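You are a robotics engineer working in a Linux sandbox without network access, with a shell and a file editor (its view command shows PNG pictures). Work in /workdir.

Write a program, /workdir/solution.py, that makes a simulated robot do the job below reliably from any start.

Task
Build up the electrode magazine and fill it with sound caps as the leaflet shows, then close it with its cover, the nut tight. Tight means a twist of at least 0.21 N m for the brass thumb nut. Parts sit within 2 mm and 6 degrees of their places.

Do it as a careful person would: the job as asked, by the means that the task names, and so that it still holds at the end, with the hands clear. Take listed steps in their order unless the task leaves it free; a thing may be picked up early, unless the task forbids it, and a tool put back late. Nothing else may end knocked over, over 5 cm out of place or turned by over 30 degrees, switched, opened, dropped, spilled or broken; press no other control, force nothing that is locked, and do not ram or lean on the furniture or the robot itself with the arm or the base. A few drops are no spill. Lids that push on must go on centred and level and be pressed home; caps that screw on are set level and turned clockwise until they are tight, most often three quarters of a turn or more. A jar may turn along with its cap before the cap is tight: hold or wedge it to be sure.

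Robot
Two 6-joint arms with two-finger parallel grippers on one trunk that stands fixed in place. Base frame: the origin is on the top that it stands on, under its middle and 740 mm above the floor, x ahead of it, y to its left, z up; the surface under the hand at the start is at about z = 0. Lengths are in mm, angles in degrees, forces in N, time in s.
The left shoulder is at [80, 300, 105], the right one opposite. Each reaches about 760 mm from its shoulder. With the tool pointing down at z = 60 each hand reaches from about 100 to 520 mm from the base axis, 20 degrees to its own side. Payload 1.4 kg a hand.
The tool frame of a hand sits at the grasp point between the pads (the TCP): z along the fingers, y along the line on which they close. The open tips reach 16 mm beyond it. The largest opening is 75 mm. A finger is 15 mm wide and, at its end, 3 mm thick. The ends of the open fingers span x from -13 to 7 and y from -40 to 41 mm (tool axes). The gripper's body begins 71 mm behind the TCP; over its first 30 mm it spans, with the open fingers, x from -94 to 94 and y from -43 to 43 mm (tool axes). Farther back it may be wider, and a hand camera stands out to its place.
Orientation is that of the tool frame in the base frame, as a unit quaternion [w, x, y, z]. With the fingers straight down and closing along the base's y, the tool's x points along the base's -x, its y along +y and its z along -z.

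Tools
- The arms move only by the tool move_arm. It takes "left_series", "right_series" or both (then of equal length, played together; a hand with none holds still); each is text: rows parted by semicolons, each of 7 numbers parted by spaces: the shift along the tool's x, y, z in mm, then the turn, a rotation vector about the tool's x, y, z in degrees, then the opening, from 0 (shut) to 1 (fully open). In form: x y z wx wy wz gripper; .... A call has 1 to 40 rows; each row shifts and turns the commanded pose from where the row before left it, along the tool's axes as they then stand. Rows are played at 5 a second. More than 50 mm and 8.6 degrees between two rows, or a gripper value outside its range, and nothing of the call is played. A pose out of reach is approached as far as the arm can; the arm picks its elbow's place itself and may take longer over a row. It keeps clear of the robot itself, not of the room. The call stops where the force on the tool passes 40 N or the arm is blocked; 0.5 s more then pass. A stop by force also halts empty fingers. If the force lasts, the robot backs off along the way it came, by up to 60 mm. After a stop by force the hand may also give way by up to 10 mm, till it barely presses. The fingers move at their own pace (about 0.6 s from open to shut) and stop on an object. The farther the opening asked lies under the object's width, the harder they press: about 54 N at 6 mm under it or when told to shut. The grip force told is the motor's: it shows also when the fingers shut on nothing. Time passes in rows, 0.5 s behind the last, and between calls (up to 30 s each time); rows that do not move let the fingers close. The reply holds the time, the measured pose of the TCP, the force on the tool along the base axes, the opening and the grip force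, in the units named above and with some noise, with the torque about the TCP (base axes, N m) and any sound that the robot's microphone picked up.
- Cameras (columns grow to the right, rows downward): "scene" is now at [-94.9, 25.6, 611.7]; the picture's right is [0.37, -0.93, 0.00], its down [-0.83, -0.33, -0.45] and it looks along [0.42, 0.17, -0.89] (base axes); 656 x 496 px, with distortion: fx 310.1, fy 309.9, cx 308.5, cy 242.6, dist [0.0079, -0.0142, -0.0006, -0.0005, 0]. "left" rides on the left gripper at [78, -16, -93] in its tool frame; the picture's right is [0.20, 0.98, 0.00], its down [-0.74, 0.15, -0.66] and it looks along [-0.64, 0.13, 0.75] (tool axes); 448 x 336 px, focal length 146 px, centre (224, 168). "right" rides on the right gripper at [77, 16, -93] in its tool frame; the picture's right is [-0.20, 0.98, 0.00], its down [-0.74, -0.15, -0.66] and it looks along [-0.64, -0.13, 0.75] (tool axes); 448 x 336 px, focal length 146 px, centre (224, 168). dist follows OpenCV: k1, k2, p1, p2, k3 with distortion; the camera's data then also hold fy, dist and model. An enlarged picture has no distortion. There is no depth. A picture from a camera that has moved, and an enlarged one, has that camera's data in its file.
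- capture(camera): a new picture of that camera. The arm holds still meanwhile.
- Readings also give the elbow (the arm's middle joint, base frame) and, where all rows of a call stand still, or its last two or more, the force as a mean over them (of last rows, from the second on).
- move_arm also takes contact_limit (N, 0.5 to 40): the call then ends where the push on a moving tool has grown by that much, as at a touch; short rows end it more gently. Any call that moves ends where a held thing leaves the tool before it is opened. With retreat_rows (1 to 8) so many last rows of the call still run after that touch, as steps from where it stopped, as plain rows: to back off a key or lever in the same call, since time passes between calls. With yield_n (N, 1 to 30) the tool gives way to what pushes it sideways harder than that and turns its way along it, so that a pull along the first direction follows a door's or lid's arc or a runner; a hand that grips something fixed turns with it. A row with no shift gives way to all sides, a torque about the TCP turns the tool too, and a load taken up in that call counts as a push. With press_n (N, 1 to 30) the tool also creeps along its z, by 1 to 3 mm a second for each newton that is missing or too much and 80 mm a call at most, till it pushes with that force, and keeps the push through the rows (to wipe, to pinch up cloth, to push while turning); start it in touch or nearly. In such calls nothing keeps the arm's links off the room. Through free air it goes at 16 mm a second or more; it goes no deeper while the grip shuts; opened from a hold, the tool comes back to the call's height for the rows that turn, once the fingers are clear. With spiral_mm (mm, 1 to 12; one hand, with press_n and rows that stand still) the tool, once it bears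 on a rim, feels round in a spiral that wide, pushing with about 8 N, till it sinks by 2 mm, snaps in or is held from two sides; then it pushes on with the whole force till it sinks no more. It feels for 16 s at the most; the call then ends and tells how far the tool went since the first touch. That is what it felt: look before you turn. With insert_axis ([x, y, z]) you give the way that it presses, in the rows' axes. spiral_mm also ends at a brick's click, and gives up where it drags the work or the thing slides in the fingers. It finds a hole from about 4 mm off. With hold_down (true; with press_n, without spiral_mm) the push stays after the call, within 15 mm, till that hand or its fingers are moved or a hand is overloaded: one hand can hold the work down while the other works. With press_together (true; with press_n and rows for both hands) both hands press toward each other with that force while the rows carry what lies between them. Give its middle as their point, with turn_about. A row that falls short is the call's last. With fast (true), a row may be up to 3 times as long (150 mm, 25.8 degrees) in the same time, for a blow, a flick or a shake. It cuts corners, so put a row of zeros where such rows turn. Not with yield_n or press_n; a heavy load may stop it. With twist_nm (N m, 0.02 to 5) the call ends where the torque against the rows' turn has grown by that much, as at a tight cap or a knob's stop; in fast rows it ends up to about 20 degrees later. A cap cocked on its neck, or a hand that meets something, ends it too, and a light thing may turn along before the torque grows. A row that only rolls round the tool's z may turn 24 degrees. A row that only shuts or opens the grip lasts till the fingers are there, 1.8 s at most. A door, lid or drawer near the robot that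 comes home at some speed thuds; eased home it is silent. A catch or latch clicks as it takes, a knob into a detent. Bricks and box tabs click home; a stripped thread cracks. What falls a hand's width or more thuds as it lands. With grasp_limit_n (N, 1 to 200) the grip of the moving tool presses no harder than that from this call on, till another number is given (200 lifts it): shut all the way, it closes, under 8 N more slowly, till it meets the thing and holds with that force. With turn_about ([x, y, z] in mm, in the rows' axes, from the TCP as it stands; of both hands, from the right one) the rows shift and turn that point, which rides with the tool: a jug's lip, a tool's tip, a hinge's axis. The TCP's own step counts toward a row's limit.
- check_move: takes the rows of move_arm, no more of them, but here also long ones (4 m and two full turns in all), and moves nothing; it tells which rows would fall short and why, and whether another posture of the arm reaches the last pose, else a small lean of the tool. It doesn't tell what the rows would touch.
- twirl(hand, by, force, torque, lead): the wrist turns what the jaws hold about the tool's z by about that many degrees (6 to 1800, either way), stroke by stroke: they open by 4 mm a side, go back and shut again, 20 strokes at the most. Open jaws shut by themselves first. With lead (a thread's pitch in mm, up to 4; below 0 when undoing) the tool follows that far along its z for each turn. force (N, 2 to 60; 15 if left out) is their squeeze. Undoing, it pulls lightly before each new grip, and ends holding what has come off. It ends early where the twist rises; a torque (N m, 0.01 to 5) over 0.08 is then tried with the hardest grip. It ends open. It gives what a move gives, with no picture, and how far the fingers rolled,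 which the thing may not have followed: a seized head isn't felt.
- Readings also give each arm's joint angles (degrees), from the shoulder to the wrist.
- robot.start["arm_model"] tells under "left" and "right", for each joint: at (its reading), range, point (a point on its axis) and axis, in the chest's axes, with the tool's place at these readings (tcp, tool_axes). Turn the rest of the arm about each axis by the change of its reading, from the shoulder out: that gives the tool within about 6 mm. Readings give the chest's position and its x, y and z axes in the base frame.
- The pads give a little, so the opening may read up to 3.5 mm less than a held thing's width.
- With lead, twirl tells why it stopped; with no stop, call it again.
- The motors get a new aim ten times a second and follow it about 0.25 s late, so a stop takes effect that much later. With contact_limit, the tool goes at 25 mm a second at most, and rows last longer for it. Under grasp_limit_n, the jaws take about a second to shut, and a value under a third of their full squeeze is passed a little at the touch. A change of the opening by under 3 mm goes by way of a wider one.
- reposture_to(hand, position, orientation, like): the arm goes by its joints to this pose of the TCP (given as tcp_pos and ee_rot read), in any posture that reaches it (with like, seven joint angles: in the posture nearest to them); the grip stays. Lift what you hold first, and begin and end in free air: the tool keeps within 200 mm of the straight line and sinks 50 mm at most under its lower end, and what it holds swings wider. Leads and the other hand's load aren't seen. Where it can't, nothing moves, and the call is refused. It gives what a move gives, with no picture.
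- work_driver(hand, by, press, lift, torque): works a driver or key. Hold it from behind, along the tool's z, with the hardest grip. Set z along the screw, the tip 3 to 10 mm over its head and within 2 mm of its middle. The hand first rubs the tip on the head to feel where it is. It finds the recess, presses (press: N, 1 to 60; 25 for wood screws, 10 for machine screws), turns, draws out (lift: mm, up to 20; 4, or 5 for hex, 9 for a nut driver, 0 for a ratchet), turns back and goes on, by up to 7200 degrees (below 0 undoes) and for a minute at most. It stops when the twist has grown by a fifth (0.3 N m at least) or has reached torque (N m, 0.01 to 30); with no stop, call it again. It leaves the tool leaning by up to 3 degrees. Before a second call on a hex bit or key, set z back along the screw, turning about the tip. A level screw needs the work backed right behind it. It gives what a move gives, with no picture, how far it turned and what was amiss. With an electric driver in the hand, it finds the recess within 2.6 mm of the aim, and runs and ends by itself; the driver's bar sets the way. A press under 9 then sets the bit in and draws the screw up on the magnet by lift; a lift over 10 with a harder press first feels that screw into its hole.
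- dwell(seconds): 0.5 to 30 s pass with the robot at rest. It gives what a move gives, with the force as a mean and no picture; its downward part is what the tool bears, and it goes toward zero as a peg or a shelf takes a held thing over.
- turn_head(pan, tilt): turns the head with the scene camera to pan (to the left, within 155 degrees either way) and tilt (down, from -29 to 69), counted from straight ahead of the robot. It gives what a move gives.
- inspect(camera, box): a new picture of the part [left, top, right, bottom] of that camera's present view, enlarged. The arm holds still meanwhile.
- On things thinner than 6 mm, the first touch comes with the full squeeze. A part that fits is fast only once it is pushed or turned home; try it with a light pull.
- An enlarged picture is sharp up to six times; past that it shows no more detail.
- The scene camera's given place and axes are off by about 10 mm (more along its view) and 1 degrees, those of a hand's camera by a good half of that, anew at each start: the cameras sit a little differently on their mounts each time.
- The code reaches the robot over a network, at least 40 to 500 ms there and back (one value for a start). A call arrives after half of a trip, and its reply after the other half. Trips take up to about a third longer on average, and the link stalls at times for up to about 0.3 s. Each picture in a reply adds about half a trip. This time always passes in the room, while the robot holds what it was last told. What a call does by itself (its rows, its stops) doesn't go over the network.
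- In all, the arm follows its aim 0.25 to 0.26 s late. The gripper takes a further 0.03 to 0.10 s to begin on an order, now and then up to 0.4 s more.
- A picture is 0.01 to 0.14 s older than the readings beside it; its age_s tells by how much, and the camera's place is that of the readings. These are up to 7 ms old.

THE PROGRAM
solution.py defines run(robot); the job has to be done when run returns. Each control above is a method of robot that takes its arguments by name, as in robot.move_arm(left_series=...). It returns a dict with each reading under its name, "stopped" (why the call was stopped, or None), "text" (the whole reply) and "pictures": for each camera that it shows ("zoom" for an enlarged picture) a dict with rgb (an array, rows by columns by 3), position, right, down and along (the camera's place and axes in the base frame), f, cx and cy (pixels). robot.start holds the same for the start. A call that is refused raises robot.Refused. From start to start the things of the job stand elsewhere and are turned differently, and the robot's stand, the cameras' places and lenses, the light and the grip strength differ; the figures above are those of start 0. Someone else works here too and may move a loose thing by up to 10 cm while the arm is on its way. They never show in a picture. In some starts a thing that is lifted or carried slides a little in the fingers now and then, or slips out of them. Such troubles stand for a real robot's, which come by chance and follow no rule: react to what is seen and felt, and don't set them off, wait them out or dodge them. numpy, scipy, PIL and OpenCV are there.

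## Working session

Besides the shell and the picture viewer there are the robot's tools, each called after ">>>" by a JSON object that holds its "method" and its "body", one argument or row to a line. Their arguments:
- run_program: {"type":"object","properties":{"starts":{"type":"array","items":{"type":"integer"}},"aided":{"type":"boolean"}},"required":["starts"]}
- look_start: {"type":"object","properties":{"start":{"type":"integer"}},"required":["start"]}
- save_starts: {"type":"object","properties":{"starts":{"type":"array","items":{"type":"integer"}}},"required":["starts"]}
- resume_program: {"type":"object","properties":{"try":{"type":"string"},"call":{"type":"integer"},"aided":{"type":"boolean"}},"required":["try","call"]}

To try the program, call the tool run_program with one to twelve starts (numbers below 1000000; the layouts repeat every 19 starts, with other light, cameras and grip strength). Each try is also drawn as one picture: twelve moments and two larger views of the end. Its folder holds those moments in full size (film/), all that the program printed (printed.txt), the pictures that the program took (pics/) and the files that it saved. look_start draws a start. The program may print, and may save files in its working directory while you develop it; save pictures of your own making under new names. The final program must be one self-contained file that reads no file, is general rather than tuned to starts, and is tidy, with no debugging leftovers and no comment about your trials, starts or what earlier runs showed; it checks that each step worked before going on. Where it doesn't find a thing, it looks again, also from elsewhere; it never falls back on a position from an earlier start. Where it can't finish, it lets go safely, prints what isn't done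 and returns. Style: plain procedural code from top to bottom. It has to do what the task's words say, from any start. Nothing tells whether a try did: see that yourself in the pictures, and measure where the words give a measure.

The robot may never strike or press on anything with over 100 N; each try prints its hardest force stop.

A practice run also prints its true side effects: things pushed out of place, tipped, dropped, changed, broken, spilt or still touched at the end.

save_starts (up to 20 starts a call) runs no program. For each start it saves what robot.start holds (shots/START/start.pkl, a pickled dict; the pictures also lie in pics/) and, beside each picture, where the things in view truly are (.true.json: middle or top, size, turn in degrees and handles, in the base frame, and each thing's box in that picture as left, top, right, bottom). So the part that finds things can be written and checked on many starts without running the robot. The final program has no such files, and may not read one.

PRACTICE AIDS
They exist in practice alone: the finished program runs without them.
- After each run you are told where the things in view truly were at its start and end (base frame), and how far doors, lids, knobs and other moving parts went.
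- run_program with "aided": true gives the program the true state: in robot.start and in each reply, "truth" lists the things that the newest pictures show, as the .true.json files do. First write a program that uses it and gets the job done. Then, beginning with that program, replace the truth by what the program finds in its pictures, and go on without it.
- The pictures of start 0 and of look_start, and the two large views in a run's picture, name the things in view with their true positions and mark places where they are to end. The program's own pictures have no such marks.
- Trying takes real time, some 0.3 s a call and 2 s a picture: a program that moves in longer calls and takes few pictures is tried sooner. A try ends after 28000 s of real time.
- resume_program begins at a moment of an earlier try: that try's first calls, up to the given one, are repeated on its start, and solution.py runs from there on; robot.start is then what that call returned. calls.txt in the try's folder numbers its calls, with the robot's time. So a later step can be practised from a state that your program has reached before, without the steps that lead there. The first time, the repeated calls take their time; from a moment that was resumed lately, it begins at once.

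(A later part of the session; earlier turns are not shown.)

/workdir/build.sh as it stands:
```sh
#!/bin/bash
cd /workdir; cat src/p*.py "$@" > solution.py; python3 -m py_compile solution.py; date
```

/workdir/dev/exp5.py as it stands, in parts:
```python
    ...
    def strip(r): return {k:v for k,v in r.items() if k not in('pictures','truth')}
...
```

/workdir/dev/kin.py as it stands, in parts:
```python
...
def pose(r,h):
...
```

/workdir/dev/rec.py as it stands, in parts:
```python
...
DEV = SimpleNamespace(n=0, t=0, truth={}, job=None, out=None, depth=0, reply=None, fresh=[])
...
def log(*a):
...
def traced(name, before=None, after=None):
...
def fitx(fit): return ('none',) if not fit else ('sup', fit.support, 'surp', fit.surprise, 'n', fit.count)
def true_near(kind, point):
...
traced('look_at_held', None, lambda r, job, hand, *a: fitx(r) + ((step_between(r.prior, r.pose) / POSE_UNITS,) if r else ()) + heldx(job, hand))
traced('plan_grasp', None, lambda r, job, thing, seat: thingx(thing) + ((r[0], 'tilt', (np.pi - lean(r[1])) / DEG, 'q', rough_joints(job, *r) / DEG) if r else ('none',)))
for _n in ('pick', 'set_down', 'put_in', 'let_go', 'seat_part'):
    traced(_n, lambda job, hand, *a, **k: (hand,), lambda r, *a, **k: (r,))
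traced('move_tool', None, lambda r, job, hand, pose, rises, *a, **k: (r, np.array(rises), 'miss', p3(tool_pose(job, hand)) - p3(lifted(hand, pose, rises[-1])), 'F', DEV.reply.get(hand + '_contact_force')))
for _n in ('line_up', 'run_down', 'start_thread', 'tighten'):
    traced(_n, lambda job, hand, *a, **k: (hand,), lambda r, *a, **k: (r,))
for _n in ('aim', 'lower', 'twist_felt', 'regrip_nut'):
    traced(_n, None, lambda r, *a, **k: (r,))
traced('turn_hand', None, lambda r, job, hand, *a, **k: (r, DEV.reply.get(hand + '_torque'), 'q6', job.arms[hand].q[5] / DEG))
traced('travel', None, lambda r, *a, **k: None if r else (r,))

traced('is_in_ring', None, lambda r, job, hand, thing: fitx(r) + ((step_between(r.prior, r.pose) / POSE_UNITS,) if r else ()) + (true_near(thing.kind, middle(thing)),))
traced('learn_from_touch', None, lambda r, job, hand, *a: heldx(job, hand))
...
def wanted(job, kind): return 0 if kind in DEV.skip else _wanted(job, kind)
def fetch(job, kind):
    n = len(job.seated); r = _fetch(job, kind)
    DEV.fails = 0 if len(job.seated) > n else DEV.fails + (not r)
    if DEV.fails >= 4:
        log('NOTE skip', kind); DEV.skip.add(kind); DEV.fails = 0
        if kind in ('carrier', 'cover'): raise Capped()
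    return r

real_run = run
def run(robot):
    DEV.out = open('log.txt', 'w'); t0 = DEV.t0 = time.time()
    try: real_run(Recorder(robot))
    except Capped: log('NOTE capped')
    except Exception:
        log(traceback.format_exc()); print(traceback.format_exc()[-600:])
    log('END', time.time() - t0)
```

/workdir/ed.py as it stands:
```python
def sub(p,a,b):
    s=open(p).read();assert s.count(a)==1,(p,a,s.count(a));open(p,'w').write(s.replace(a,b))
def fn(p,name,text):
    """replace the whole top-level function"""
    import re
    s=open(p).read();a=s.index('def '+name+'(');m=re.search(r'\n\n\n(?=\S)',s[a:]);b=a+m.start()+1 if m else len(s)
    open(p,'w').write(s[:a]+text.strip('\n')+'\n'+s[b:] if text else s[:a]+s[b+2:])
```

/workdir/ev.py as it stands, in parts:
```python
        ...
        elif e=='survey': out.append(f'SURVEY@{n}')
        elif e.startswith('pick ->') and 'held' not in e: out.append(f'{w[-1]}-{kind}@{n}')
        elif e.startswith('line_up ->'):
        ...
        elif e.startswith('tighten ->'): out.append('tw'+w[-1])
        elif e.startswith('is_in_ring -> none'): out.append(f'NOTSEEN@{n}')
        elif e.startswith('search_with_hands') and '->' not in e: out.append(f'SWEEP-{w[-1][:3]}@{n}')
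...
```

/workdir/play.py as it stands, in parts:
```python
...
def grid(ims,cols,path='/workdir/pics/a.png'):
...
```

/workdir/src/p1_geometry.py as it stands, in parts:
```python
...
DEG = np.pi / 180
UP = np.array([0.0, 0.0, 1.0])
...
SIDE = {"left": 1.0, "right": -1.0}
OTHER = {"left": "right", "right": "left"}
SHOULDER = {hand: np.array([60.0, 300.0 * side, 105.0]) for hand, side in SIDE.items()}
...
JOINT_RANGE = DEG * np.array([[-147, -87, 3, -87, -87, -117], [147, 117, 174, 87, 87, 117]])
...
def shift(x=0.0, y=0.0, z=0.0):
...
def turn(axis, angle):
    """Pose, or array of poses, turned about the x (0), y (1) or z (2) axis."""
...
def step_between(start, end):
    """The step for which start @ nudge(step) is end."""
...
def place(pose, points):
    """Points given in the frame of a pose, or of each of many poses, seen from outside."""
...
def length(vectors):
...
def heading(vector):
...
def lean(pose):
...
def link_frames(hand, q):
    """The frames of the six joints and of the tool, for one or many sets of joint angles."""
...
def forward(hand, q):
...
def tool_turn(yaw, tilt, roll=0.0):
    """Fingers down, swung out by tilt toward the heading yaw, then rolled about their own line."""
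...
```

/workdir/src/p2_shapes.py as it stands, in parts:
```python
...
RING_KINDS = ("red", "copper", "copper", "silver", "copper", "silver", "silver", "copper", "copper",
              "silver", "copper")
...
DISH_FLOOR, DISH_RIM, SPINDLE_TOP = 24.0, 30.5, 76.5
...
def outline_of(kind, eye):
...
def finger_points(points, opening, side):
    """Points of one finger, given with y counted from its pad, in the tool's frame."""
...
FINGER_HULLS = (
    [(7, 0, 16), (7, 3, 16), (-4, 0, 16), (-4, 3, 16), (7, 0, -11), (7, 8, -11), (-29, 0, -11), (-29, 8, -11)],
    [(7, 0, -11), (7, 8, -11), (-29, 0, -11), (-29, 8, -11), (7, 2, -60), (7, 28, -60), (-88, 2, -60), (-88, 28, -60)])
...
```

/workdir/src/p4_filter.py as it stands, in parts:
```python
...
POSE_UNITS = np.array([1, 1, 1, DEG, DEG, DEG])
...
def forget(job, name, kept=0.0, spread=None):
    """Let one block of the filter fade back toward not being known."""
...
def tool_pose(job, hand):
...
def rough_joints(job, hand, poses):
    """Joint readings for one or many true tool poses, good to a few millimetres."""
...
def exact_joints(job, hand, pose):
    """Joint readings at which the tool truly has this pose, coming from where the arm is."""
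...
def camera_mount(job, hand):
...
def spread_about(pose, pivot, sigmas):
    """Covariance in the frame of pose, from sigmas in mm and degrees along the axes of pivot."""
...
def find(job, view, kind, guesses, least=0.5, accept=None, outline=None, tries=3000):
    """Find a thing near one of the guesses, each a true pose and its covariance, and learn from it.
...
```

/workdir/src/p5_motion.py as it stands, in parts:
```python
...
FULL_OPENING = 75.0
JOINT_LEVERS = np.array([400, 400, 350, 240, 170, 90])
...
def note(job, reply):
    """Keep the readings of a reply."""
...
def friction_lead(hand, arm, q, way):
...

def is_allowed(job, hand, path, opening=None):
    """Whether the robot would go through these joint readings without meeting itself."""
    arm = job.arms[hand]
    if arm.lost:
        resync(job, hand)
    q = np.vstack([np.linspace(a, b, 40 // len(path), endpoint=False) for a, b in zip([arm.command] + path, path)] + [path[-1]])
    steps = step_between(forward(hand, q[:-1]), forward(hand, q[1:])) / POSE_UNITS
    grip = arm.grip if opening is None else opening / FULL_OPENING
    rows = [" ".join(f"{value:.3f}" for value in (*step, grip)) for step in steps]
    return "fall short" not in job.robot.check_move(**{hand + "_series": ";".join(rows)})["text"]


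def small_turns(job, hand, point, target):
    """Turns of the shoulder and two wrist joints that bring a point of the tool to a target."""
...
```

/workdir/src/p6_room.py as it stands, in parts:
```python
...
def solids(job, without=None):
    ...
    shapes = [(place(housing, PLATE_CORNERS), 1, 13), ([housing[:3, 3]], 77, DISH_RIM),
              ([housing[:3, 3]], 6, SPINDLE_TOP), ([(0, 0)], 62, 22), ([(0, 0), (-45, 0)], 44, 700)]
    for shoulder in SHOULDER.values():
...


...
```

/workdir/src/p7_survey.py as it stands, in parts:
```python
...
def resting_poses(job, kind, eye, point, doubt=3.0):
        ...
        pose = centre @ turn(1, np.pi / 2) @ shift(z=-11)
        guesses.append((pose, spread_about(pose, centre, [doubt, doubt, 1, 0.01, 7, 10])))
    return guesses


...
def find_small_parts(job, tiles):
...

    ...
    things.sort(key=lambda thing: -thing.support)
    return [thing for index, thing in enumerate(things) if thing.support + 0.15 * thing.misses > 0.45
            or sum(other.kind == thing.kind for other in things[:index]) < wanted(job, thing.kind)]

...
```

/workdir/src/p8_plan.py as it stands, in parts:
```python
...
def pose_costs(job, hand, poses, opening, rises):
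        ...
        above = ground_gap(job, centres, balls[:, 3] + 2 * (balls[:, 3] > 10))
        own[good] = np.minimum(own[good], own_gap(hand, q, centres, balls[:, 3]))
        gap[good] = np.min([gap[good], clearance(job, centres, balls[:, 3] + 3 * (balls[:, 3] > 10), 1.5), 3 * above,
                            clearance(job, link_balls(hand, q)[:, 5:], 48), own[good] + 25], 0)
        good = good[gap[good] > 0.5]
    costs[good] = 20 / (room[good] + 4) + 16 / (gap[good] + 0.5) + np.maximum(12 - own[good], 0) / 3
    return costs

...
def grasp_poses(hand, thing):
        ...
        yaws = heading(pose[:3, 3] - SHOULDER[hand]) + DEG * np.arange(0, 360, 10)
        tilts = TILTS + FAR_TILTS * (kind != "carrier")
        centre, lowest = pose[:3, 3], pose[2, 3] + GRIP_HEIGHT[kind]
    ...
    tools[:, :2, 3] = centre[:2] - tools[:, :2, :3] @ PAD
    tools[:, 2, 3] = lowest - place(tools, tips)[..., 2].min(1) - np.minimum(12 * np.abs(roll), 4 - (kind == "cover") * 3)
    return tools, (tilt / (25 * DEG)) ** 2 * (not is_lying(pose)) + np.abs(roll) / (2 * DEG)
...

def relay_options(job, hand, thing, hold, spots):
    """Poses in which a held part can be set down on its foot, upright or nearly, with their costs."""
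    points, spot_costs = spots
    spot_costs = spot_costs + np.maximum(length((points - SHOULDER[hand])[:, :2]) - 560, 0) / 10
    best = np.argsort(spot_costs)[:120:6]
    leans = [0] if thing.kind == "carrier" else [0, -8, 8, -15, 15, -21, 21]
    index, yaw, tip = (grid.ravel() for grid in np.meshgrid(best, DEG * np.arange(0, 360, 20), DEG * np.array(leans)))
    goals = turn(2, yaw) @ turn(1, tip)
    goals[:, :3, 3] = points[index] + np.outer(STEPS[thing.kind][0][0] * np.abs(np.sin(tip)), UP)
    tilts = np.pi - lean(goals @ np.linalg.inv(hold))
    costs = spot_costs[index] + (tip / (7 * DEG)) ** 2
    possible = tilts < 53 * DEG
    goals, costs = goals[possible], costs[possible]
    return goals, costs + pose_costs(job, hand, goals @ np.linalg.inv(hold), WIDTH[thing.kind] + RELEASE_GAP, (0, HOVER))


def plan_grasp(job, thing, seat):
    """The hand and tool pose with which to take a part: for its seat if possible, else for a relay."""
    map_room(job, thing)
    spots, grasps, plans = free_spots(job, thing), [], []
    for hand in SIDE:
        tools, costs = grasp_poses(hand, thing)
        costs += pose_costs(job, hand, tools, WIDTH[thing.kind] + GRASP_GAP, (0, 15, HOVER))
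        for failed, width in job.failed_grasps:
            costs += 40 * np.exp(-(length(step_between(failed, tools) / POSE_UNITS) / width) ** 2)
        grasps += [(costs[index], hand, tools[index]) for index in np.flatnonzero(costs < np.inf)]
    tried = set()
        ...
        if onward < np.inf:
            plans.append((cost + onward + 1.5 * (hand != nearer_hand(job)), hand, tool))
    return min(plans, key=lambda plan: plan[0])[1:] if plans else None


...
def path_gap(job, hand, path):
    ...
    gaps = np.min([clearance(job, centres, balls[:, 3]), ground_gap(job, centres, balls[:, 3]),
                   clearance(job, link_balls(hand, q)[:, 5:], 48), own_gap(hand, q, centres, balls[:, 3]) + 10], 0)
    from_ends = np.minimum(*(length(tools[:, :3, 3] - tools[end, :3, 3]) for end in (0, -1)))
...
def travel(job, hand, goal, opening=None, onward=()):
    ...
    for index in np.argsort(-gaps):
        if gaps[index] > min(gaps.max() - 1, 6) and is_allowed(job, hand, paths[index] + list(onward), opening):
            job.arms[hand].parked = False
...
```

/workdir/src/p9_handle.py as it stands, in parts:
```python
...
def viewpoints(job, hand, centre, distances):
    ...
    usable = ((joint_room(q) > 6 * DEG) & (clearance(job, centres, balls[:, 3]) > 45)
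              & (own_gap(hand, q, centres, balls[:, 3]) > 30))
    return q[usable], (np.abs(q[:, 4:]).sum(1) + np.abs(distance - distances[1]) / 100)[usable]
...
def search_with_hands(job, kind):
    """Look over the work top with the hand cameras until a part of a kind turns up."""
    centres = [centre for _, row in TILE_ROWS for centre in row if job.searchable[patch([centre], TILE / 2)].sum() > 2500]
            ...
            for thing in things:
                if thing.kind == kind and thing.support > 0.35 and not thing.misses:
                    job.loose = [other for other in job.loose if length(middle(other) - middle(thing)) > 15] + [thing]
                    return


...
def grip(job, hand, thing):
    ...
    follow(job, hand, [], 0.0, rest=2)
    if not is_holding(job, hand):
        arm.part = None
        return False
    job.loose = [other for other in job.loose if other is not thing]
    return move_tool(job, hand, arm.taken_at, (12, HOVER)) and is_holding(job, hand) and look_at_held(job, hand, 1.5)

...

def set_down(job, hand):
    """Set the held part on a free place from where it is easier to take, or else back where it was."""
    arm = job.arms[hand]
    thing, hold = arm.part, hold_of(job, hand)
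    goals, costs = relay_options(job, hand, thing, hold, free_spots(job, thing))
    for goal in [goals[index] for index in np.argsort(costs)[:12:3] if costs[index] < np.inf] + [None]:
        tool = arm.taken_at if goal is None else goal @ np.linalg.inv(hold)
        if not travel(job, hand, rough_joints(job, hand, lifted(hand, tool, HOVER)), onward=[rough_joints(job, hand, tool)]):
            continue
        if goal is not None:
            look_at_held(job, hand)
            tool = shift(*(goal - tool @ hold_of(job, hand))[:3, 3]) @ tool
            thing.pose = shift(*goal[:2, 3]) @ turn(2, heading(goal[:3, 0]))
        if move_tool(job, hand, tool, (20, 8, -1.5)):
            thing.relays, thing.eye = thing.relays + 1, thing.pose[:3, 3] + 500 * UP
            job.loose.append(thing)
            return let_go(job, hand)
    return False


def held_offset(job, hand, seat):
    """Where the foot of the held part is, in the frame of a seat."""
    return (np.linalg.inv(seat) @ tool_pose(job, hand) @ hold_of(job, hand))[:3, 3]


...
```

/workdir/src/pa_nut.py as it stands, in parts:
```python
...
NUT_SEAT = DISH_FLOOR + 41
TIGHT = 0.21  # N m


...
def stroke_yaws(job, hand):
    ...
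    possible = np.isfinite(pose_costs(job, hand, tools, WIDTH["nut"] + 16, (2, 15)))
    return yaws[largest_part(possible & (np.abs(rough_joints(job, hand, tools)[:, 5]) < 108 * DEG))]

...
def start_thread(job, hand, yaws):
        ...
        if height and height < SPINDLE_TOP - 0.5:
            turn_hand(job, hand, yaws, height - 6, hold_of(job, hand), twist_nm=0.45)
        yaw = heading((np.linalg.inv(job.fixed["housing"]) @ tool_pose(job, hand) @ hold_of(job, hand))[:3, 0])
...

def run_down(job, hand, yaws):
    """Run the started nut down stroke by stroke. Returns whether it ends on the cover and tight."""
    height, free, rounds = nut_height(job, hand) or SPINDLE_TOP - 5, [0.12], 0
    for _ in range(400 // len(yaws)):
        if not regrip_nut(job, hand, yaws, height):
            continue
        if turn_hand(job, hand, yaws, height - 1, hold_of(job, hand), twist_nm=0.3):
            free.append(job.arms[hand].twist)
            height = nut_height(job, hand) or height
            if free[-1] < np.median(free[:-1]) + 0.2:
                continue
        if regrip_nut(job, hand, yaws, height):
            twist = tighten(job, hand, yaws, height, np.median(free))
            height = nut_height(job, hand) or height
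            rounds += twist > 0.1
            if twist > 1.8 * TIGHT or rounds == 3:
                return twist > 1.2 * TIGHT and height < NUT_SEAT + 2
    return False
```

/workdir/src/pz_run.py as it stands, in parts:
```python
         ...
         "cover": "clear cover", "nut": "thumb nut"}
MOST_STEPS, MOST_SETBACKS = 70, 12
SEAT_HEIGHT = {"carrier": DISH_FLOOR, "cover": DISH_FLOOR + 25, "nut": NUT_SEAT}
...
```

```bash
cd /workdir; cp -r src src_bak_s8; cat > e1.py <<'EOF'
from ed import *
P='src/p5_motion.py'
fn(P,'follow','''
def commands_for(hand, arm, path):
    """Commands that lead an arm through joint readings, two for each, and the way that its joints last move."""
    commands, reached, way = [arm.command], arm.q, np.zeros(6)
    for q in path:
        q = np.where(np.abs(q - reached) * JOINT_LEVERS > 0.35, q, reached)
        way = np.where(q == reached, way, np.sign(q - reached))
        lead = friction_lead(hand, arm, q, way)
        commands += [np.clip(reached + lead, *JOINT_RANGE), np.clip(q + lead, *JOINT_RANGE)]
        reached = q
    return commands, way


def follow(job, hand, path, opening=None, stride=45.0, rest=1, learn=False, **limits):
    """Move through a list of joint readings. Returns False if the robot stopped the move."""
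    arm = job.arms[hand]
    if arm.lost:
        resync(job, hand)
    if opening is not None:
        arm.grip = float(np.clip(opening / FULL_OPENING, 0, 1))
    (commands, way), readings = commands_for(hand, arm, path), np.array([arm.q] + path)
    rows = rows_along(hand, commands[:2], arm.grip, 45.0) + rows_along(hand, commands[1:], arm.grip, stride) if path else []
    rows += [f"0 0 0 0 0 0 {arm.grip:.4f}"] * rest
    forget(job, (hand, "wobble"), 0.95 * np.exp(-(np.abs(np.diff(readings, axis=0)) * JOINT_LEVERS).max(1).sum() / 200))
    for first in range(0, len(rows), 40):
        reply = note(job, job.robot.move_arm(**{hand + "_series": ";".join(rows[first:first + 40])}, **limits))
        if reply["stopped"] or "out of reach" in reply["text"]:
            arm.lost = True
            return not reply["stopped"] and np.abs(readings[-1] - arm.q).max() < 2.5 * DEG
    arm.command = commands[-1]
    arm.lost |= np.abs(arm.command - arm.q).max() > 8 * DEG
    if len(path) > 1:
        arm.play = np.where(way == 0, arm.play, way)
    if learn:
        short = np.clip(readings[-1] - arm.q, -0.6 * DEG, 0.6 * DEG)
        arm.extra_lead = np.clip(arm.extra_lead + 0.4 * short * [way > 0, way < 0], -0.9 * DEG, 0.9 * DEG)
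    return True
''')
fn(P,'is_allowed','''
def is_allowed(job, hand, path, opening=None):
    """Whether the robot would go through these joint readings without meeting itself."""
    arm = job.arms[hand]
    if arm.lost:
        resync(job, hand)
    commands, _ = commands_for(hand, arm, path)
    q = np.vstack([arm.command] + [np.linspace(a, b, 40 // len(path)) for a, b in zip(commands[1::2], commands[2::2])])
    steps = step_between(forward(hand, q[:-1]), forward(hand, q[1:])) / POSE_UNITS
    grip = arm.grip if opening is None else opening / FULL_OPENING
    rows = [" ".join(f"{value:.3f}" for value in (*step, grip)) for step in steps]
    return "fall short" not in job.robot.check_move(**{hand + "_series": ";".join(rows)})["text"]
''')
P='src/p6_room.py'
sub(P,"([(0, 0)], 62, 22), ([(0, 0), (-45, 0)], 44, 700)]","([(0, 0)], 56, 22), ([(0, 0), (-45, 0)], 28, 700)]")
fn(P,'own_gap','''
def own_gap(hand, q, balls):
    """About how far balls on the tool stay from the room that the robot keeps free round its arms and mast."""
    frames = link_frames(hand, q)
    centres = place(frames[-1], balls[:, :3])
    upper = place(np.linalg.inv(frames[1]), centres)
    gaps = [np.hypot(length(upper[..., :2]), np.maximum(np.abs(upper[..., 2] - 132) - 132, 0)) - 46,
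            length(centres[..., :2] + centres[..., 2:] * [0.2, 0]) - 38]
    for shoulder, height in ((SHOULDER[hand], 55), (SHOULDER[OTHER[hand]], 200)):
        gaps.append(np.hypot(length((centres - shoulder)[..., :2]), np.maximum(centres[..., 2] - height, 0)) - 66)
    return (np.min(gaps, 0) - balls[:, 3]).min(-1)
''')
P='src/p8_plan.py'
sub(P,"own_gap(hand, q, centres, balls[:, 3]))\n","own_gap(hand, q, balls))\n")
sub(P,"""                            clearance(job, link_balls(hand, q)[:, 5:], 48), own[good] + 25], 0)
        good = good[gap[good] > 0.5]
    costs[good] = 20 / (room[good] + 4) + 16 / (gap[good] + 0.5) + np.maximum(12 - own[good], 0) / 3
""","""                            clearance(job, link_balls(hand, q)[:, 5:], 48)], 0)
        good = good[(gap[good] > 0.5) & (own[good] > -12)]
    costs[good] = 20 / (room[good] + 4) + 16 / (gap[good] + 0.5) + np.maximum(30 - own[good], 0) / 4
""")
sub(P,'tilts = TILTS + FAR_TILTS * (kind != "carrier")','tilts = TILTS + FAR_TILTS * (kind in RING_KINDS)')
sub(P,'np.minimum(12 * np.abs(roll), 4 - (kind == "cover") * 3)','np.minimum(12 * np.abs(roll), 4)')
sub(P,"""                   clearance(job, link_balls(hand, q)[:, 5:], 48), own_gap(hand, q, centres, balls[:, 3]) + 10], 0)""",
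"""                   clearance(job, link_balls(hand, q)[:, 5:], 48)], 0)""")
sub(P,"""        if gaps[index] > min(gaps.max() - 1, 6) and""","""        if gaps[index] > np.clip(gaps.max() - 1, -3, 6) and""")
P='src/p9_handle.py'
sub(P,"own_gap(hand, q, centres, balls[:, 3]) > 30","own_gap(hand, q, balls) > 30")
EOF
python3 e1.py; grep -n "look_at_part -> none" runs/02[67]_start*/log.txt | wc -l; python3 - <<'EOF'
import glob,re,collections
c=collections.Counter()
for f in glob.glob('/workdir/runs/02[67]_start*/log.txt'):
    k=0
    for l in open(f):
        w=l.split()
        if len(w)>2 and w[2]=='pick' and '->' not in l: k=0
        if 'look_at_part' in l:
            k+=1
            kind=[x for x in w if x in('carrier','cover','nut','silver')][0]
            if 'none' in l: print(f.split('/')[-2],k,l.strip()[:150])
            c[k]+=1
print(c)
EOF
```

```text
11
027_start0 2 150  176.9   look_at_part -> none nut [579.9  45.5   9. ] lean 0.00 true [661.0, 49.0, 9.0] tilt 0
027_start0 3 152  178.8   look_at_part -> none nut [579.9  45.5   9. ] lean 0.00 true [661.0, 49.0, 9.0] tilt 0
027_start0 4 154  180.6   look_at_part -> none nut [579.9  45.5   9. ] lean 0.00 true [661.0, 49.0, 9.0] tilt 0
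027_start0 1 221  264.5   look_at_part -> none nut [663.7  31.3   9. ] lean 0.00 true [661.0, 49.0, 9.0] tilt 0
026_start1 1 84  124.4   look_at_part -> none carrier [239.9  60.7  12.5] lean 0.00 true [328.0, 56.0, 13.0] tilt 0
026_start1 1 331  512.0   look_at_part -> none silver [ 194.8 -293.1    8.4] lean 88.80 true [184.0, -303.0, 8.0] tilt 90
026_start12 1 188  200.5   look_at_part -> none silver [511.7 -15.6  11. ] lean 0.00 true [559.0, 17.0, 12.0] tilt 0
026_start14 1 151  176.8   look_at_part -> none silver [501.6  87.5  11. ] lean 0.00 true [438.0, 38.0, 12.0] tilt 0
026_start10 1 84  111.6   look_at_part -> none carrier [359.2 370.8  12.5] lean 0.00 true [432.0, 354.0, 13.0] tilt 0
027_start9 5 132  146.0   look_at_part -> none cover [752.2 380.    7.8] lean 0.00 true [754.0, 378.0, 8.0] tilt 0
027_start17 1 104  119.3   look_at_part -> none cover [360. 400.   8.] lean 0.00 true [609.0, 388.0, 8.0] tilt 0
Counter({1: 127, 2: 114, 3: 111, 4: 39, 5: 20})
```

```bash
cd /workdir; cat > e2.py <<'EOF'
from ed import *
P='src/p8_plan.py'
fn(P,'relay_options','''
def relay_options(job, hand, thing, hold, spots):
    """Poses in which a held part can be set down, with their costs: on its foot, or a lying cap just turned."""
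    points, spot_costs = spots
    spot_costs = spot_costs + np.maximum(length((points - SHOULDER[hand])[:, :2]) - 560, 0) / 10
    best = np.argsort(spot_costs)[:120:6]
    leans = [0] if thing.kind == "carrier" else [0, -8, 8, -15, 15, -21, 21] + [90] * int(is_lying(thing.pose))
    index, yaw, tip = (grid.ravel() for grid in np.meshgrid(best, DEG * np.arange(0, 360, 20), DEG * np.array(leans)))
    goals = turn(2, yaw) @ turn(1, tip)
    goals[:, :3, 3] = points[index] + np.outer(STEPS[thing.kind][0][0] * np.abs(np.sin(tip)), UP)
    outward = np.cos(yaw - heading(points[index] - SHOULDER[nearer_hand(job)]))
    costs = spot_costs[index] + np.where(is_lying(goals), 45 + 10 * outward, (tip / (7 * DEG)) ** 2)
    possible = np.pi - lean(goals @ np.linalg.inv(hold)) < 53 * DEG
    goals, costs = goals[possible], costs[possible]
    return goals, costs + pose_costs(job, hand, goals @ np.linalg.inv(hold), WIDTH[thing.kind] + RELEASE_GAP, (0, HOVER))


def failure_costs(job, tools):
    """What it costs to try tool poses that are like ones that have failed."""
    return sum(40 * np.exp(-(length(step_between(failed, tools) / POSE_UNITS) / width) ** 2)
               for failed, width in job.failed_grasps)
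''')
sub(P,"""        costs += pose_costs(job, hand, tools, WIDTH[thing.kind] + GRASP_GAP, (0, 15, HOVER))
        for failed, width in job.failed_grasps:
            costs += 40 * np.exp(-(length(step_between(failed, tools) / POSE_UNITS) / width) ** 2)
""","""        costs += pose_costs(job, hand, tools, WIDTH[thing.kind] + GRASP_GAP, (0, 15, HOVER)) + failure_costs(job, tools)
""")
sub(P,'''    """The hand and tool pose with which to take a part: for its seat if possible, else for a relay."""''',
'''    """The hand, tool pose and opening with which to take a part: for its seat if possible, else for a relay."""''')
sub(P,"""            plans.append((cost + onward + 1.5 * (hand != nearer_hand(job)), hand, tool))
    return min(plans, key=lambda plan: plan[0])[1:] if plans else None
""","""            plans.append((cost + onward + 1.5 * (hand != nearer_hand(job)), hand, tool, WIDTH[thing.kind] + GRASP_GAP))
    return min(plans, key=lambda plan: plan[0])[1:] if plans else None


def plan_hook(job, thing):
    \"\"\"The hand, tool pose and opening that hook the shut fingertips into the bore of a part too far to grip.\"\"\"
    hand = min(SIDE, key=lambda hand: length(thing.pose[:3, 3] - SHOULDER[hand]))
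    out = thing.pose[:3, 3] - SHOULDER[hand]
    if thing.kind in RING_KINDS or length(out[:2]) < 600:
        return None
    tilt, roll = DEG * np.array(TILTS + FAR_TILTS).T
    tools = tool_turn(heading(out), tilt, roll)
    corners = place(tools, [finger_points(FINGER_HULLS[0][1], 0, side) for side in (-1, 1)])
    bore = place(thing.pose @ turn(2, heading(out) - heading(thing.pose[:3, 0])), [(1, 0, STEPS[thing.kind][-1][1] - 2)])
    tools[:, :3, 3] = bore - corners.mean(1) + np.outer(np.abs(np.diff(corners[..., 2])) / 2, UP)
    costs = pose_costs(job, hand, tools, 0, (0, HOVER)) + np.abs(roll) / (4 * DEG) + failure_costs(job, tools)
    return (hand, tools[np.argmin(costs)], 0) if costs.min() < np.inf else None
""")
P='src/p9_handle.py'
fn(P,'pick','''
def approach(job, hand, thing, grasp, opening):
    """Bring the hand to a planned tool pose at a part. Tells 'there', 'moved' (plan anew) or 'lost'."""
    planned = thing.pose

    def tool():
        twist = heading(thing.pose[:3, 2]) - heading(planned[:3, 2]) if is_lying(planned) else 0.0
        return shift(*place(thing.pose, [10 * UP])[0]) @ turn(2, twist) @ shift(*-place(planned, [10 * UP])[0]) @ grasp

    def miss():
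        return np.abs(place(tool(), [PAD]) - place(tool_pose(job, hand), [PAD]))[0]

    resync(job, hand)
    if not travel(job, hand, rough_joints(job, hand, lifted(hand, grasp, HOVER)), opening and opening + 8,
                  [rough_joints(job, hand, grasp)]):
        job.failed_grasps.append((grasp, 20))
        return "moved"
    seen = look_at_part(job, hand, thing, 6) or (note(job, job.robot.dwell(seconds=1)) and look_at_part(job, hand, thing, 9))
    if seen and (np.abs(planned - thing.pose)[:3, 2].max() > 0.3 or length((planned - thing.pose)[:3, 3]) > 12):
        return "moved"
    for rises in ((30, 16), (6,)):
        seen = seen and move_tool(job, hand, tool(), rises, opening) and (
            look_at_part(job, hand, thing, 2) or look_at_part(job, hand, thing, 4))
    for _ in range(2 if seen else 0):
        target = place(tool(), [PAD])[0]
        aim(job, hand, PAD, target, 1.5, 2)
        lower(job, hand, PAD, target[2])
        if not look_at_part(job, hand, thing, 2) or np.all(miss() < 2):
            break
    if seen and np.all(miss() < 4):
        return "there"
    job.failed_grasps.append((grasp, 20))
    job.empty_spots.append((planned[:3, 3], thing.kind))
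    thing.misses += 1
    move_tool(job, hand, tool_pose(job, hand), (12, 30))
    return "lost"


def draw_nearer(job, hand, thing):
    """Pull a hooked part a little way toward the shoulder, where there is most room for it."""
    radius, hooked = STEPS[thing.kind][0][0], tool_pose(job, hand)
    headings = heading(SHOULDER[hand] - thing.pose[:3, 3]) + DEG * np.array([0, -20, 20, -40, 40])
    pulls = place(turn(2, headings), np.outer(np.linspace(0, 55, 6), [1, 0, 0]))
    pull = pulls[np.argmax(np.minimum(clearance(job, thing.pose[:3, 3] + pulls[:, 2:], radius), 10))]
    path = [raised_joints(hand, exact_joints(job, hand, shift(*step) @ hooked), -12) for step in pull]
    pulled = follow(job, hand, path, stride=6.0, rest=2)
    follow(job, hand, [raised_joints(hand, job.arms[hand].q, rise) for rise in (20, HOVER)], FULL_OPENING / 2, 15.0, 2)
    thing.pose, thing.relays = shift(*pull[-1]) @ thing.pose, thing.relays + 1
    return pulled and look_at_part(job, hand, thing, 9)
''')
sub(P,"""    if not is_holding(job, hand):
        arm.part = None
        return False
    job.loose =""","""    if not is_holding(job, hand):
        job.failed_grasps.append((arm.taken_at, 15))
        let_go(job, hand, GRASP_GAP)
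        return False
    job.loose =""")
fn(P,'let_go','''
def let_go(job, hand, gap=RELEASE_GAP):
    arm = job.arms[hand]
    follow(job, hand, [], WIDTH[arm.part.kind] + gap, rest=2)
    arm.part = None
    return move_tool(job, hand, tool_pose(job, hand), (12, 25, HOVER))
''')
fn(P,'set_down','''
def set_down(job, hand):
    """Set the held part on a free place from where it is easier to take, or else back where it was."""
    arm = job.arms[hand]
    thing, hold = arm.part, hold_of(job, hand)
    goals, costs = relay_options(job, hand, thing, hold, free_spots(job, thing))
    for goal in [goals[index] for index in np.argsort(costs)[:18:3] if costs[index] < np.inf] + [None]:
        tool = arm.taken_at if goal is None else goal @ np.linalg.inv(hold)
        if not is_holding(job, hand):
            break
        if not travel(job, hand, rough_joints(job, hand, lifted(hand, tool, HOVER)), onward=[rough_joints(job, hand, tool)]):
            continue
        if goal is not None:
            look_at_held(job, hand)
            tool = shift(*(goal - tool @ hold_of(job, hand))[:3, 3]) @ tool
        if move_tool(job, hand, tool, (20, 8, 2)):
            lower(job, hand, PAD, place(tool, [PAD])[0, 2] - 1.5)
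            if goal is not None:
                thing.pose = goal if is_lying(goal) else shift(*goal[:2, 3]) @ turn(2, heading(goal[:3, 0]))
            thing.relays, thing.misses, thing.eye = thing.relays + 1, 0, middle(thing) + 500 * UP
            job.loose.append(thing)
            return let_go(job, hand)
    return False
''')
fn(P,'is_in_ring','''
def is_seen_seated(job, hand, kind, seat):
    """Whether the hand's camera shows a part of a kind in a seat."""
    def outline(eye):
        rows = outline_of(kind, eye)
        return rows[rows[:, 2] > 9] if kind in RING_KINDS else rows

    view = look(job, hand, np.vstack(body_points(kind, seat)), 10)
    spread = spread_about(seat, seat, [0.6, 0.6, 0.6, 1, 1, 0.8] if kind in RING_KINDS else [0.6, 0.6, 0.6, 0.2, 0.2, 0.8])
    return find(job, view, kind, [(seat, spread)], 0.33, outline=outline, tries=500)


def look_from_elsewhere(job, hand, kind, seat):
    """Whether a part of a kind shows in a seat from any of three other viewpoints."""
    q, costs = viewpoints(job, hand, seat[:3, 3], (170, 200, 260))
    for goal in q[np.argsort(costs)[:24:8]]:
        if travel(job, hand, goal, FULL_OPENING) and look_at_magazine(job, hand) and is_seen_seated(job, hand, kind, seat):
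            return True
    return False
''')
sub(P,"""                if thing.kind == kind and thing.support > 0.35 and not thing.misses:
                    job.loose = [other for other in job.loose if length(middle(other) - middle(thing)) > 15] + [thing]
                    return
""","""                if thing.kind == kind and thing.support > 0.4 and not thing.misses:
                    job.loose = [other for other in job.loose if length(middle(other) - middle(thing)) > 15] + [thing]
                    if plan_for(job, thing):
                        return
""")
sub(P,'''until a part of a kind turns up."""''','''until a part of a kind turns up that can be taken."""''')
P='src/p7_survey.py'
sub(P,"[doubt, doubt, 1, 0.01, 7, 10]","[doubt, doubt, 1, 0.01, 5, 10]")
sub(P,"thing.support + 0.15 * thing.misses > 0.45","thing.support + 0.15 * thing.misses > 0.38")

P='src/pa_nut.py'
sub(P,"TIGHT = 0.21  # N m\n","TIGHT, FREE_TWIST = 0.21, 0.12  # N m; the second is what the wrist's own friction shows\nRUNNING_GRIP, FULL_GRIP = 35, 200  # N\n")
sub(P,"< 108 * DEG","< 105 * DEG")
fn(P,'turn_hand','''
def turn_hand(job, hand, yaws, height, hold, stride=5.0):
    path = [exact_joints(job, hand, nut_pose(job, yaw, height) @ np.linalg.inv(hold)) for yaw in yaws]
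    return follow(job, hand, path, stride=stride, rest=2)


def turn_nut(job, hand, yaws, height, twists):
    """Turn the held nut through a stroke, bit by bit. Returns False where the twist outgrows the earlier ones."""
    for index in range(1, len(yaws), 2):
        if not turn_hand(job, hand, yaws[index:index + 2], height, hold_of(job, hand)):
            return False
        twists.append(job.arms[hand].twist)
        if twists[-1] > np.median(twists) + 0.2:
            return False
    return True
''')
sub(P,"turn_hand(job, hand, yaws, height - 6, hold_of(job, hand), twist_nm=0.45)","turn_nut(job, hand, yaws, height - 6, [1.5 * FREE_TWIST] * 3)")
fn(P,'regrip_nut','''
def regrip_nut(job, hand, yaws, height, force):
    """Open the fingers, turn them back to the start of a stroke and shut them on the nut again."""
    arm = job.arms[hand]
    done = [heading((np.linalg.inv(nut_pose(job, yaw, 0)) @ tool_pose(job, hand) @ NUT_HOLD)[:3, 0]) for yaw in yaws]
    follow(job, hand, [], WIDTH["nut"] + 18, rest=2)
    part, arm.part = arm.part, None
    resync(job, hand)
    turn_hand(job, hand, yaws[np.argmin(np.abs(done))::-1], height + 1, NUT_HOLD, 15.0)
    look_at_magazine(job, hand)
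    aim(job, hand, NUT_HOLD[:3, 3], nut_pose(job, 0, height)[:3, 3], 1.5, 2)
    lower(job, hand, NUT_HOLD[:3, 3], height + 0.5)
    follow(job, hand, [], 0.0, rest=4, grasp_limit_n=force)
    arm.part = part
    arm.seen = np.linalg.inv(tool_pose(job, hand) @ camera_mount(job, hand)) @ nut_pose(job, yaws[0], height)
    return is_holding(job, hand)
''')
fn(P,'run_down','''
def run_down(job, hand, yaws):
    """Run the started nut down stroke by stroke. Returns whether it ends on the cover and tight."""
    height, twists, rounds = nut_height(job, hand) or SPINDLE_TOP - 5, [FREE_TWIST] * 3, 0
    for _ in range(400 // len(yaws)):
        if not regrip_nut(job, hand, yaws, height, RUNNING_GRIP):
            continue
        if turn_nut(job, hand, yaws, height - 1, twists):
            height = nut_height(job, hand) or height
        elif regrip_nut(job, hand, yaws, height, FULL_GRIP):
            twist = tighten(job, hand, yaws, height, np.median(twists))
            height = nut_height(job, hand) or height
            rounds += twist > 0.1
            if twist > 1.8 * TIGHT or rounds == 3:
                return twist > 1.2 * TIGHT and height < NUT_SEAT + 2
    return False
''')

P='src/pz_run.py'
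sub(P,"MOST_STEPS, MOST_SETBACKS = 70, 12","MOST_STEPS, MOST_SETBACKS = 140, 14")
fn(P,'seat_part','''
def plan_for(job, thing):
    return plan_grasp(job, thing, seat_pose(job, thing.kind, free_rings(job, thing.kind)[0])) or plan_hook(job, thing)


def count_as_seated(job, kind, ring):
    job.seated.append(SimpleNamespace(kind=kind, ring=ring, pose=seat_pose(job, kind, ring)))
    if kind == "carrier":
        job.fixed["carrier"] = job.seated[-1].pose
        forget(job, "carrier", spread=np.diag((POSE_UNITS * [0.5, 0.5, 0.2, 0.1, 0.1, 0.8]) ** 2))
    return True


def seat_part(job, hand):
    """Put the held part in a seat, or, where the hand can't reach one, down for another grasp."""
    kind = job.arms[hand].part.kind
    hold, options = squared_hold(hold_of(job, hand), kind), []
    for ring in free_rings(job, kind):
        seat = seat_pose(job, kind, ring)
        goals, costs = seat_options(job, hand, kind, hold, seat, 5)
        costs += failure_costs(job, goals @ np.linalg.inv(hold))
        options.append((costs.min(), ring, np.linalg.inv(seat) @ goals[np.argmin(costs)]))
    cost, ring, turned = min(options, key=lambda option: option[0])
    if cost == np.inf:
        return set_down(job, hand)
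    if kind == "nut":
        yaws = stroke_yaws(job, hand)
        if len(yaws) < 5 or not start_thread(job, hand, yaws):
            return False
        job.tight = run_down(job, hand, yaws)
        let_go(job, hand, 18)
        return count_as_seated(job, kind, ring)
    if not put_in(job, hand, lambda: seat_pose(job, kind, ring) @ turned):
        job.failed_grasps.append((seat_pose(job, kind, ring) @ turned @ np.linalg.inv(hold), 20))
        return False
    let_go(job, hand)
    seat = seat_pose(job, kind, ring)
    seen = is_seen_seated(job, hand, kind, seat) or look_from_elsewhere(job, hand, kind, seat)
    return seen and count_as_seated(job, kind, ring)


def next_plan(job, kind):
    """The part of a kind to take next, with its plan: one just set down, else a sure one near the magazine."""
    def rank(thing):
        return (length((thing.pose - job.fixed["housing"])[:3, 3]) - 3000 * min(thing.support, 0.55)
                + 2000 * (thing.misses - (thing.relays > 0)))

    for thing in sorted((thing for thing in job.loose if thing.kind == kind and thing.relays < 5), key=rank):
        plan = plan_for(job, thing)
        if plan:
            return thing, plan
    return None, None
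''')
fn(P,'fetch','''
def fetch(job, kind):
    """Move one part of a kind a step on. Returns False where the work top has to be surveyed anew."""
    thing, plan = next_plan(job, kind)
    if plan is None or thing.misses:
        search_with_hands(job, kind)
        thing, plan = next_plan(job, kind)
    hand = plan[0] if plan else nearer_hand(job)
    if not park(job, OTHER[hand]):
        return False
    if not job.arms[hand].known:
        return calibrate(job, hand)
    if plan is None or thing.misses:
        for ring in free_rings(job, kind) * (kind != "nut"):
            if look_from_elsewhere(job, hand, kind, seat_pose(job, kind, ring)):
                return count_as_seated(job, kind, ring)
    if plan is None:
        return False
    map_room(job, thing)
    outcome = approach(job, hand, thing, *plan[1:])
    if outcome != "there":
        return outcome == "moved" or (thing.support < 0.45 and thing.misses == 1)
    if plan[2] == 0:
        return draw_nearer(job, hand, thing)
    return grip(job, hand, thing) and seat_part(job, hand)
''')
P='dev/rec.py'
sub(P,"rough_joints(job, *r) / DEG","rough_joints(job, *r[:2]) / DEG")
sub(P,"for _n in ('pick', 'set_down',","traced('plan_hook', None, lambda r, job, thing: r and (r[0], 'tilt', (np.pi - lean(r[1])) / DEG, 'q', rough_joints(job, *r[:2]) / DEG))\nfor _n in ('approach', 'grip', 'draw_nearer', 'look_from_elsewhere', 'turn_nut', 'set_down',")
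sub(P,"traced('is_in_ring', None, lambda r, job, hand, thing: fitx(r) + ((step_between(r.prior, r.pose) / POSE_UNITS,) if r else ()) + (true_near(thing.kind, middle(thing)),))",
"traced('is_seen_seated', None, lambda r, job, hand, kind, seat: fitx(r) + ((step_between(r.prior, r.pose) / POSE_UNITS,) if r else ()) + (kind, true_near(kind, seat[:3, 3])))")
sub(P,"(r, DEV.reply.get(hand + '_torque'), 'q6',","(r, job.arms[hand].twist, 'q6',")
sub(P,"lambda job, hand, *a, **k: (hand,), lambda r, *a, **k: (r,))\ntraced('move_tool'","lambda job, hand, *a, **k: (hand,), lambda r, *a, **k: (r if isinstance(r, str) else bool(r),))\ntraced('move_tool'")
P='ev.py'
sub(P,"elif e.startswith('pick ->') and 'held' not in e: out.append(f'{w[-1]}-{kind}@{n}')","elif e.startswith('approach ->') and 'there' not in e: out.append(f'{w[-1]}-{kind}@{n}')\n        elif e.startswith('grip -> False'): out.append(f'NOGRIP-{kind}@{n}')\n        elif e.startswith('draw_nearer ->'): out.append(f'hook{w[-1]}@{n}')\n        elif e.startswith('look_from_elsewhere ->'): out.append(f'else{w[-1]}@{n}')")
sub(P,"is_in_ring -> none","is_seen_seated -> none")
EOF
python3 e2.py && ./build.sh dev/rec.py; cat state.py; cat mkstate.py | head -20
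```

```text
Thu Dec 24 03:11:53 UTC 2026
"""state.py RUN upto : replay and pickle the job as it was at the last plan_grasp -> /tmp/RUN_upto.pkl"""
import os
os.environ['OMP_NUM_THREADS']='1';os.environ['OPENBLAS_NUM_THREADS']='1'
from play import *
cv2.setNumThreads(1)
run,upto=sys.argv[1],int(sys.argv[2]);G,R=setup('/workdir/runs/'+run);job=go(G,R,upto)
job.robot=job.wides=None;pickle.dump(job,open(f'/tmp/{run}_{upto}.pkl','wb'))
# mkstate.py RUN N : job state after call N of a recorded try -> dev/state.py (for resume_program)
from play import *
import base64,zlib
G,R=setup('/workdir/runs/'+sys.argv[1]);job=go(G,R,int(sys.argv[2]));job.robot=None;job.wides={};job.room=None
open('/workdir/dev/state.py','w').write("\n\nimport base64, zlib, pickle\ndef load_job(robot):\n    job = pickle.loads(zlib.decompress(base64.b64decode(%r)))\n    job.robot = robot; map_room(job); DEV.job = job; DEV.n = %s\n    return job\n"%(base64.b64encode(zlib.compress(pickle.dumps(job))),sys.argv[2]))
print(os.path.getsize('/workdir/dev/state.py'))
```

```bash
cd /workdir; cat > e3.py <<'EOF'
from ed import *
P='src/p9_handle.py'
sub(P,"""    for rises in ((30, 16), (6,)):
        seen = seen and move_tool(job, hand, tool(), rises, opening) and (
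            look_at_part(job, hand, thing, 2) or look_at_part(job, hand, thing, 4))
    for _ in range(2 if seen else 0):
""","""    for rises in ((30, 16), (6,)):
        if seen and move_tool(job, hand, tool(), rises, opening):
            seen = look_at_part(job, hand, thing, 2) or look_at_part(job, hand, thing, 4)
    for _ in range(2 if seen and miss()[2] < 25 else 0):
""")
sub(P,"""    job.empty_spots.append((planned[:3, 3], thing.kind))
    thing.misses += 1
    move_tool(job, hand, tool_pose(job, hand), (12, 30))
    return "lost"
""","""    move_tool(job, hand, tool_pose(job, hand), (12, 30))
    if seen:
        return "moved"
    job.empty_spots.append((planned[:3, 3], thing.kind))
    thing.misses += 1
    return "lost"
""")
EOF
python3 e3.py; ./build.sh dev/rec.py; cat > t55.py <<'EOF'
exec(open('/workdir/lib.py').read())
for name in ('026_start8_125','026_start1_185','026_start12_68','026_start7_128'):
    job=pickle.load(open(f'/tmp/{name}.pkl','rb'));job.failed_grasps=[]
    if 'carrier' not in job.fixed: job.fixed['carrier']=seat_pose(job,'carrier')
    print(name,job.fixed['housing'][:3,3])
    for t in job.loose:
        if t.kind=='burnt': continue
        t0=time.time();p=plan_for(job,t)
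        s=''
        if p:
            hand,tool,op=p;hold=squared_hold(np.linalg.inv(tool)@t.pose,t.kind)
            on=seat_options(job,hand,t.kind,hold,seat_pose(job,t.kind,free_rings(job,t.kind)[0]))[1].min()
            q=rough_joints(job,hand,tool)
            s=f'{hand} op {op} tilt {(np.pi-lean(tool))/DEG:.0f} q {(q/DEG).round()} own {own_gap(hand,q,hand_balls(hand,op)):.0f} seat {on:.1f}'
            if on==np.inf:
                g,c=relay_options(job,hand,t,hold,free_spots(job,t));i=np.argmin(c);s+=f' relay {g[i][:3,3]} lean {lean(g[i])/DEG:.0f} c {c[i]:.0f}'
        print('  ',t.kind,middle(t).round(),'L'*int(is_lying(t.pose)),f'{t.support:.2f} {time.time()-t0:.1f}s',s)
EOF
python3 t55.py
```

```text
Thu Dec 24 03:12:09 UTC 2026
026_start8_125 [ 319.43 -237.25    0.  ]
   cover [454. 177.   8.]  1.00 1.0s left op 45 tilt 16 q [-17.  28.  92.  44.   0.   0.] own 196 seat inf relay [384.  -8.   0.] lean 0 c 9
   copper [ 369. -552.   15.]  0.86 0.2s right op 29 tilt 16 q [-40.  23.  98.  42.   2.   2.] own 189 seat 2.3
   copper [ 141. -336.   11.]  0.84 0.1s right op 29 tilt 20 q [-53. -10. 144.  63.  -4.  23.] own 1 seat 3.4
   copper [ 160. -451.   11.]  0.84 0.2s right op 29 tilt 8 q [-61. -16. 140.  47.   6.  28.] own 44 seat 2.5
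   copper [ 503. -243.   11.]  0.80 0.2s right op 29 tilt 16 q [ 8. 34. 84. 46.  4. 12.] own 215 seat 2.3
   nut [ 510. -102.    9.]  0.79 0.2s right op 45 tilt 0 q [ 29.  51.  54.  74.   1. -92.] own 190 seat 2.3
   copper [ 478. -189.   11.]  0.76 0.2s right op 29 tilt 16 q [15. 30. 88. 44.  4. 13.] own 212 seat 2.3
   copper [ 214. -275.   11.]  0.69 0.2s right op 29 tilt 8 q [  6. -23. 145.  50.   5.  29.] own 26 seat 2.5
   silver [ 461. -361.    9.] L 0.67 0.4s right op 29 tilt 5 q [ -4.  42.  72.  69.   5. -37.] own 166 seat inf relay [336. -32.   8.] lean 90 c 46
   red [ 444. -192.   11.]  0.66 0.2s right op 32 tilt 16 q [16. 23. 98. 42.  4. 13.] own 195 seat 1.4
   silver [ 401. -448.   15.]  0.60 0.2s right op 29 tilt 16 q [-24.  18. 106.  39.   2.   2.] own 171 seat 2.3
   silver [ 316. -113.   11.]  0.55 0.3s right op 29 tilt 8 q [ 39.  13. 112.  48.  -5. -44.] own 156 seat 2.5
   silver [ 165. -556.   11.]  0.50 0.2s right op 29 tilt 8 q [-69.   6. 120.  44.   3.   1.] own 101 seat 2.5
026_start1_185 [ 273.08 -177.65   -0.  ]
   cover [310. 279.   8.]  1.00 0.2s left op 45 tilt 24 q [-14.  -8. 136.  38. -19. -57.] own 119 seat 1.9
   copper [ 423. -241.   11.]  0.81 0.2s right op 29 tilt 8 q [  7.  20. 103.  46.   1.  10.] own 167 seat 2.7
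   copper [ 434. -190.   11.]  0.81 0.2s right op 29 tilt 8 q [15. 25. 96. 48. -0.  1.] own 174 seat 2.7
   copper [ 447. -288.   11.]  0.79 0.2s right op 29 tilt 8 q [-1. 25. 97. 47. -0. -0.] own 173 seat 2.7
   copper [ 483. -202.   11.]  0.79 0.2s right op 29 tilt 16 q [11. 27. 93. 40. -0.  1.] own 205 seat 2.7
   copper [ 123. -138.   11.]  0.79 0.3s right op 29 tilt 8 q [ 72. -20. 143.  46.   3.  25.] own 34 seat 2.7
   copper [ 364. -580.   11.]  0.78 0.2s right op 29 tilt 8 q [-47.  32.  85.  51.   0.  -2.] own 186 seat 2.7
   red [ 399. -126.   11.]  0.68 0.2s right op 32 tilt 8 q [25. 23. 98. 48.  2. 20.] own 185 seat 1.6
   silver [ 196. -297.    9.] L 0.67 0.3s right op 29 tilt 20 q [-36. -10. 144.  58. -12.  37.] own 26 seat inf relay [192.  -8.   8.] lean 90 c 45
   nut [ 160. -248.    9.]  0.66 0.3s right op 45 tilt 0 q [ 16. -32. 150.  59.  -0.  31.] own 1 seat 2.2
   silver [ 318. -574.   11.]  0.65 0.2s right op 29 tilt 16 q [-52.  18. 106.  38.  -6. -22.] own 180 seat 2.3
   silver [ 227. -591.   11.]  0.64 0.2s right op 29 tilt 0 q [-60.  21. 102.  53.   1. -48.] own 179 seat 2.7
   silver [ 211. -443.   15.]  0.46 0.2s right op 29 tilt 16 q [-52. -19. 141.  43. -11. -46.] own 56 seat 2.3
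026_start12_68 [369.2  145.74  -0.  ]
   carrier [600. 212.  13.]  1.00 0.2s left op 49 tilt 31 q [-14.  56.  45.  60. -25. -50.] own 211 seat 2.4
   cover [705. 404.   8.]  1.00 0.4s left op 45 tilt 46 q [ 9. 61. 46. 27.  0.  0.] own 251 seat inf relay [360. 424.   0.] lean 0 c 4
   copper [179. 161.  11.]  0.83 0.3s left op 29 tilt 8 q [-47. -14. 139.  47.  -2. -18.] own 31 seat 1.9
   copper [232. 222.  11.]  0.82 0.2s left op 29 tilt 8 q [-19. -14. 139.  53.  -8. -74.] own 63 seat 1.9
   copper [174. 256.  11.]  0.81 0.2s left op 29 tilt 10 q [ -2. -12. 142.  59.   5. -31.] own 34 seat 2.8
   copper [ 314. -206.   11.]  0.80 0.4s left op 29 tilt 31 q [-63.  50.  58.  40.   0.   0.] own 142 seat 1.7
   copper [ 240. -159.   15.]  0.74 0.4s left op 29 tilt 16 q [-68.  48.  58.  59.   5.  20.] own 84 seat 1.7
   nut [259. 262.   9.]  0.67 0.3s left op 45 tilt 0 q [ -6.  -2. 130.  52.  -0. -25.] own 72 seat 2.9
   red [498.  83.  11.]  0.66 0.2s left op 32 tilt 16 q [-27.  48.  58.  62. -10. -39.] own 208 seat 1.2
   copper [463.  81.   9.] L 0.56 0.1s 
   silver [252. -46.  15.]  0.54 0.4s left op 29 tilt 16 q [-61.  24.  97.  43.   0.   0.] own 156 seat 1.8
   silver [-19. -76.  11.]  0.52 0.1s 
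   silver [512. -16.  11.]  0.50 0.2s left op 29 tilt 31 q [-34.  46.  65.  38.   6.  10.] own 240 seat 1.6
   silver [408. -65.  11.]  0.45 0.4s left op 29 tilt 16 q [-46.  51.  54.  59.  -0.  -0.] own 185 seat 1.8
026_start7_128 [ 391.03 -168.38    0.  ]
   cover [361. 100.   8.]  1.00 0.4s right op 45 tilt 16 q [52. 52. 52. 61. -4. -1.] own 179 seat 1.9
   copper [ 358. -309.   11.]  0.85 0.3s right op 29 tilt 16 q [ -2.   7. 120.  42. -13. -39.] own 136 seat 2.3
   copper [ 260. -350.   11.]  0.85 0.2s right op 29 tilt 16 q [-12. -14. 140.  41.   3.  21.] own 49 seat 2.3
   copper [ 229. -155.   11.]  0.85 0.3s right op 29 tilt 16 q [ 41. -10. 136.  41.   4.  29.] own 78 seat 2.3
   copper [ 530. -393.   15.]  0.85 0.2s right op 29 tilt 24 q [-13.  40.  73.  50. -18. -40.] own 225 seat 2.1
   copper [ 497. -102.   11.]  0.83 0.2s right op 29 tilt 16 q [24. 46. 63. 56. -1.  9.] own 198 seat 2.3
   copper [ 700. -435.   11.]  0.77 0.3s right op 29 tilt 46 q [-13.  66.  36.  34. -11.  -8.] own 244 seat inf relay [ 384. -440.    0.] lean 0 c 3
   nut [519. -16.   9.]  0.77 1.6s right op 45 tilt 24 q [31. 54. 49. 54. -4. -0.] own 202 seat inf relay [ 360. -416.    0.] lean 0 c 3
   red [ 553. -119.   11.]  0.75 0.2s right op 32 tilt 24 q [21. 51. 55. 53.  5. 19.] own 213 seat 1.2
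   silver [ 616. -360.   15.]  0.71 0.2s right op 29 tilt 31 q [-6. 51. 57. 42. -3. -0.] own 233 seat 2.0
   silver [ 642. -179.   11.]  0.71 0.4s right op 29 tilt 31 q [12. 67. 27. 56. -3. -0.] own 195 seat 2.0
   silver [285. -73.  11.]  0.69 0.3s right op 29 tilt 16 q [ 44.  10. 116.  38.  -4.  -1.] own 135 seat 2.3
   silver [ 449. -272.    9.] L 0.45 0.1s 
```

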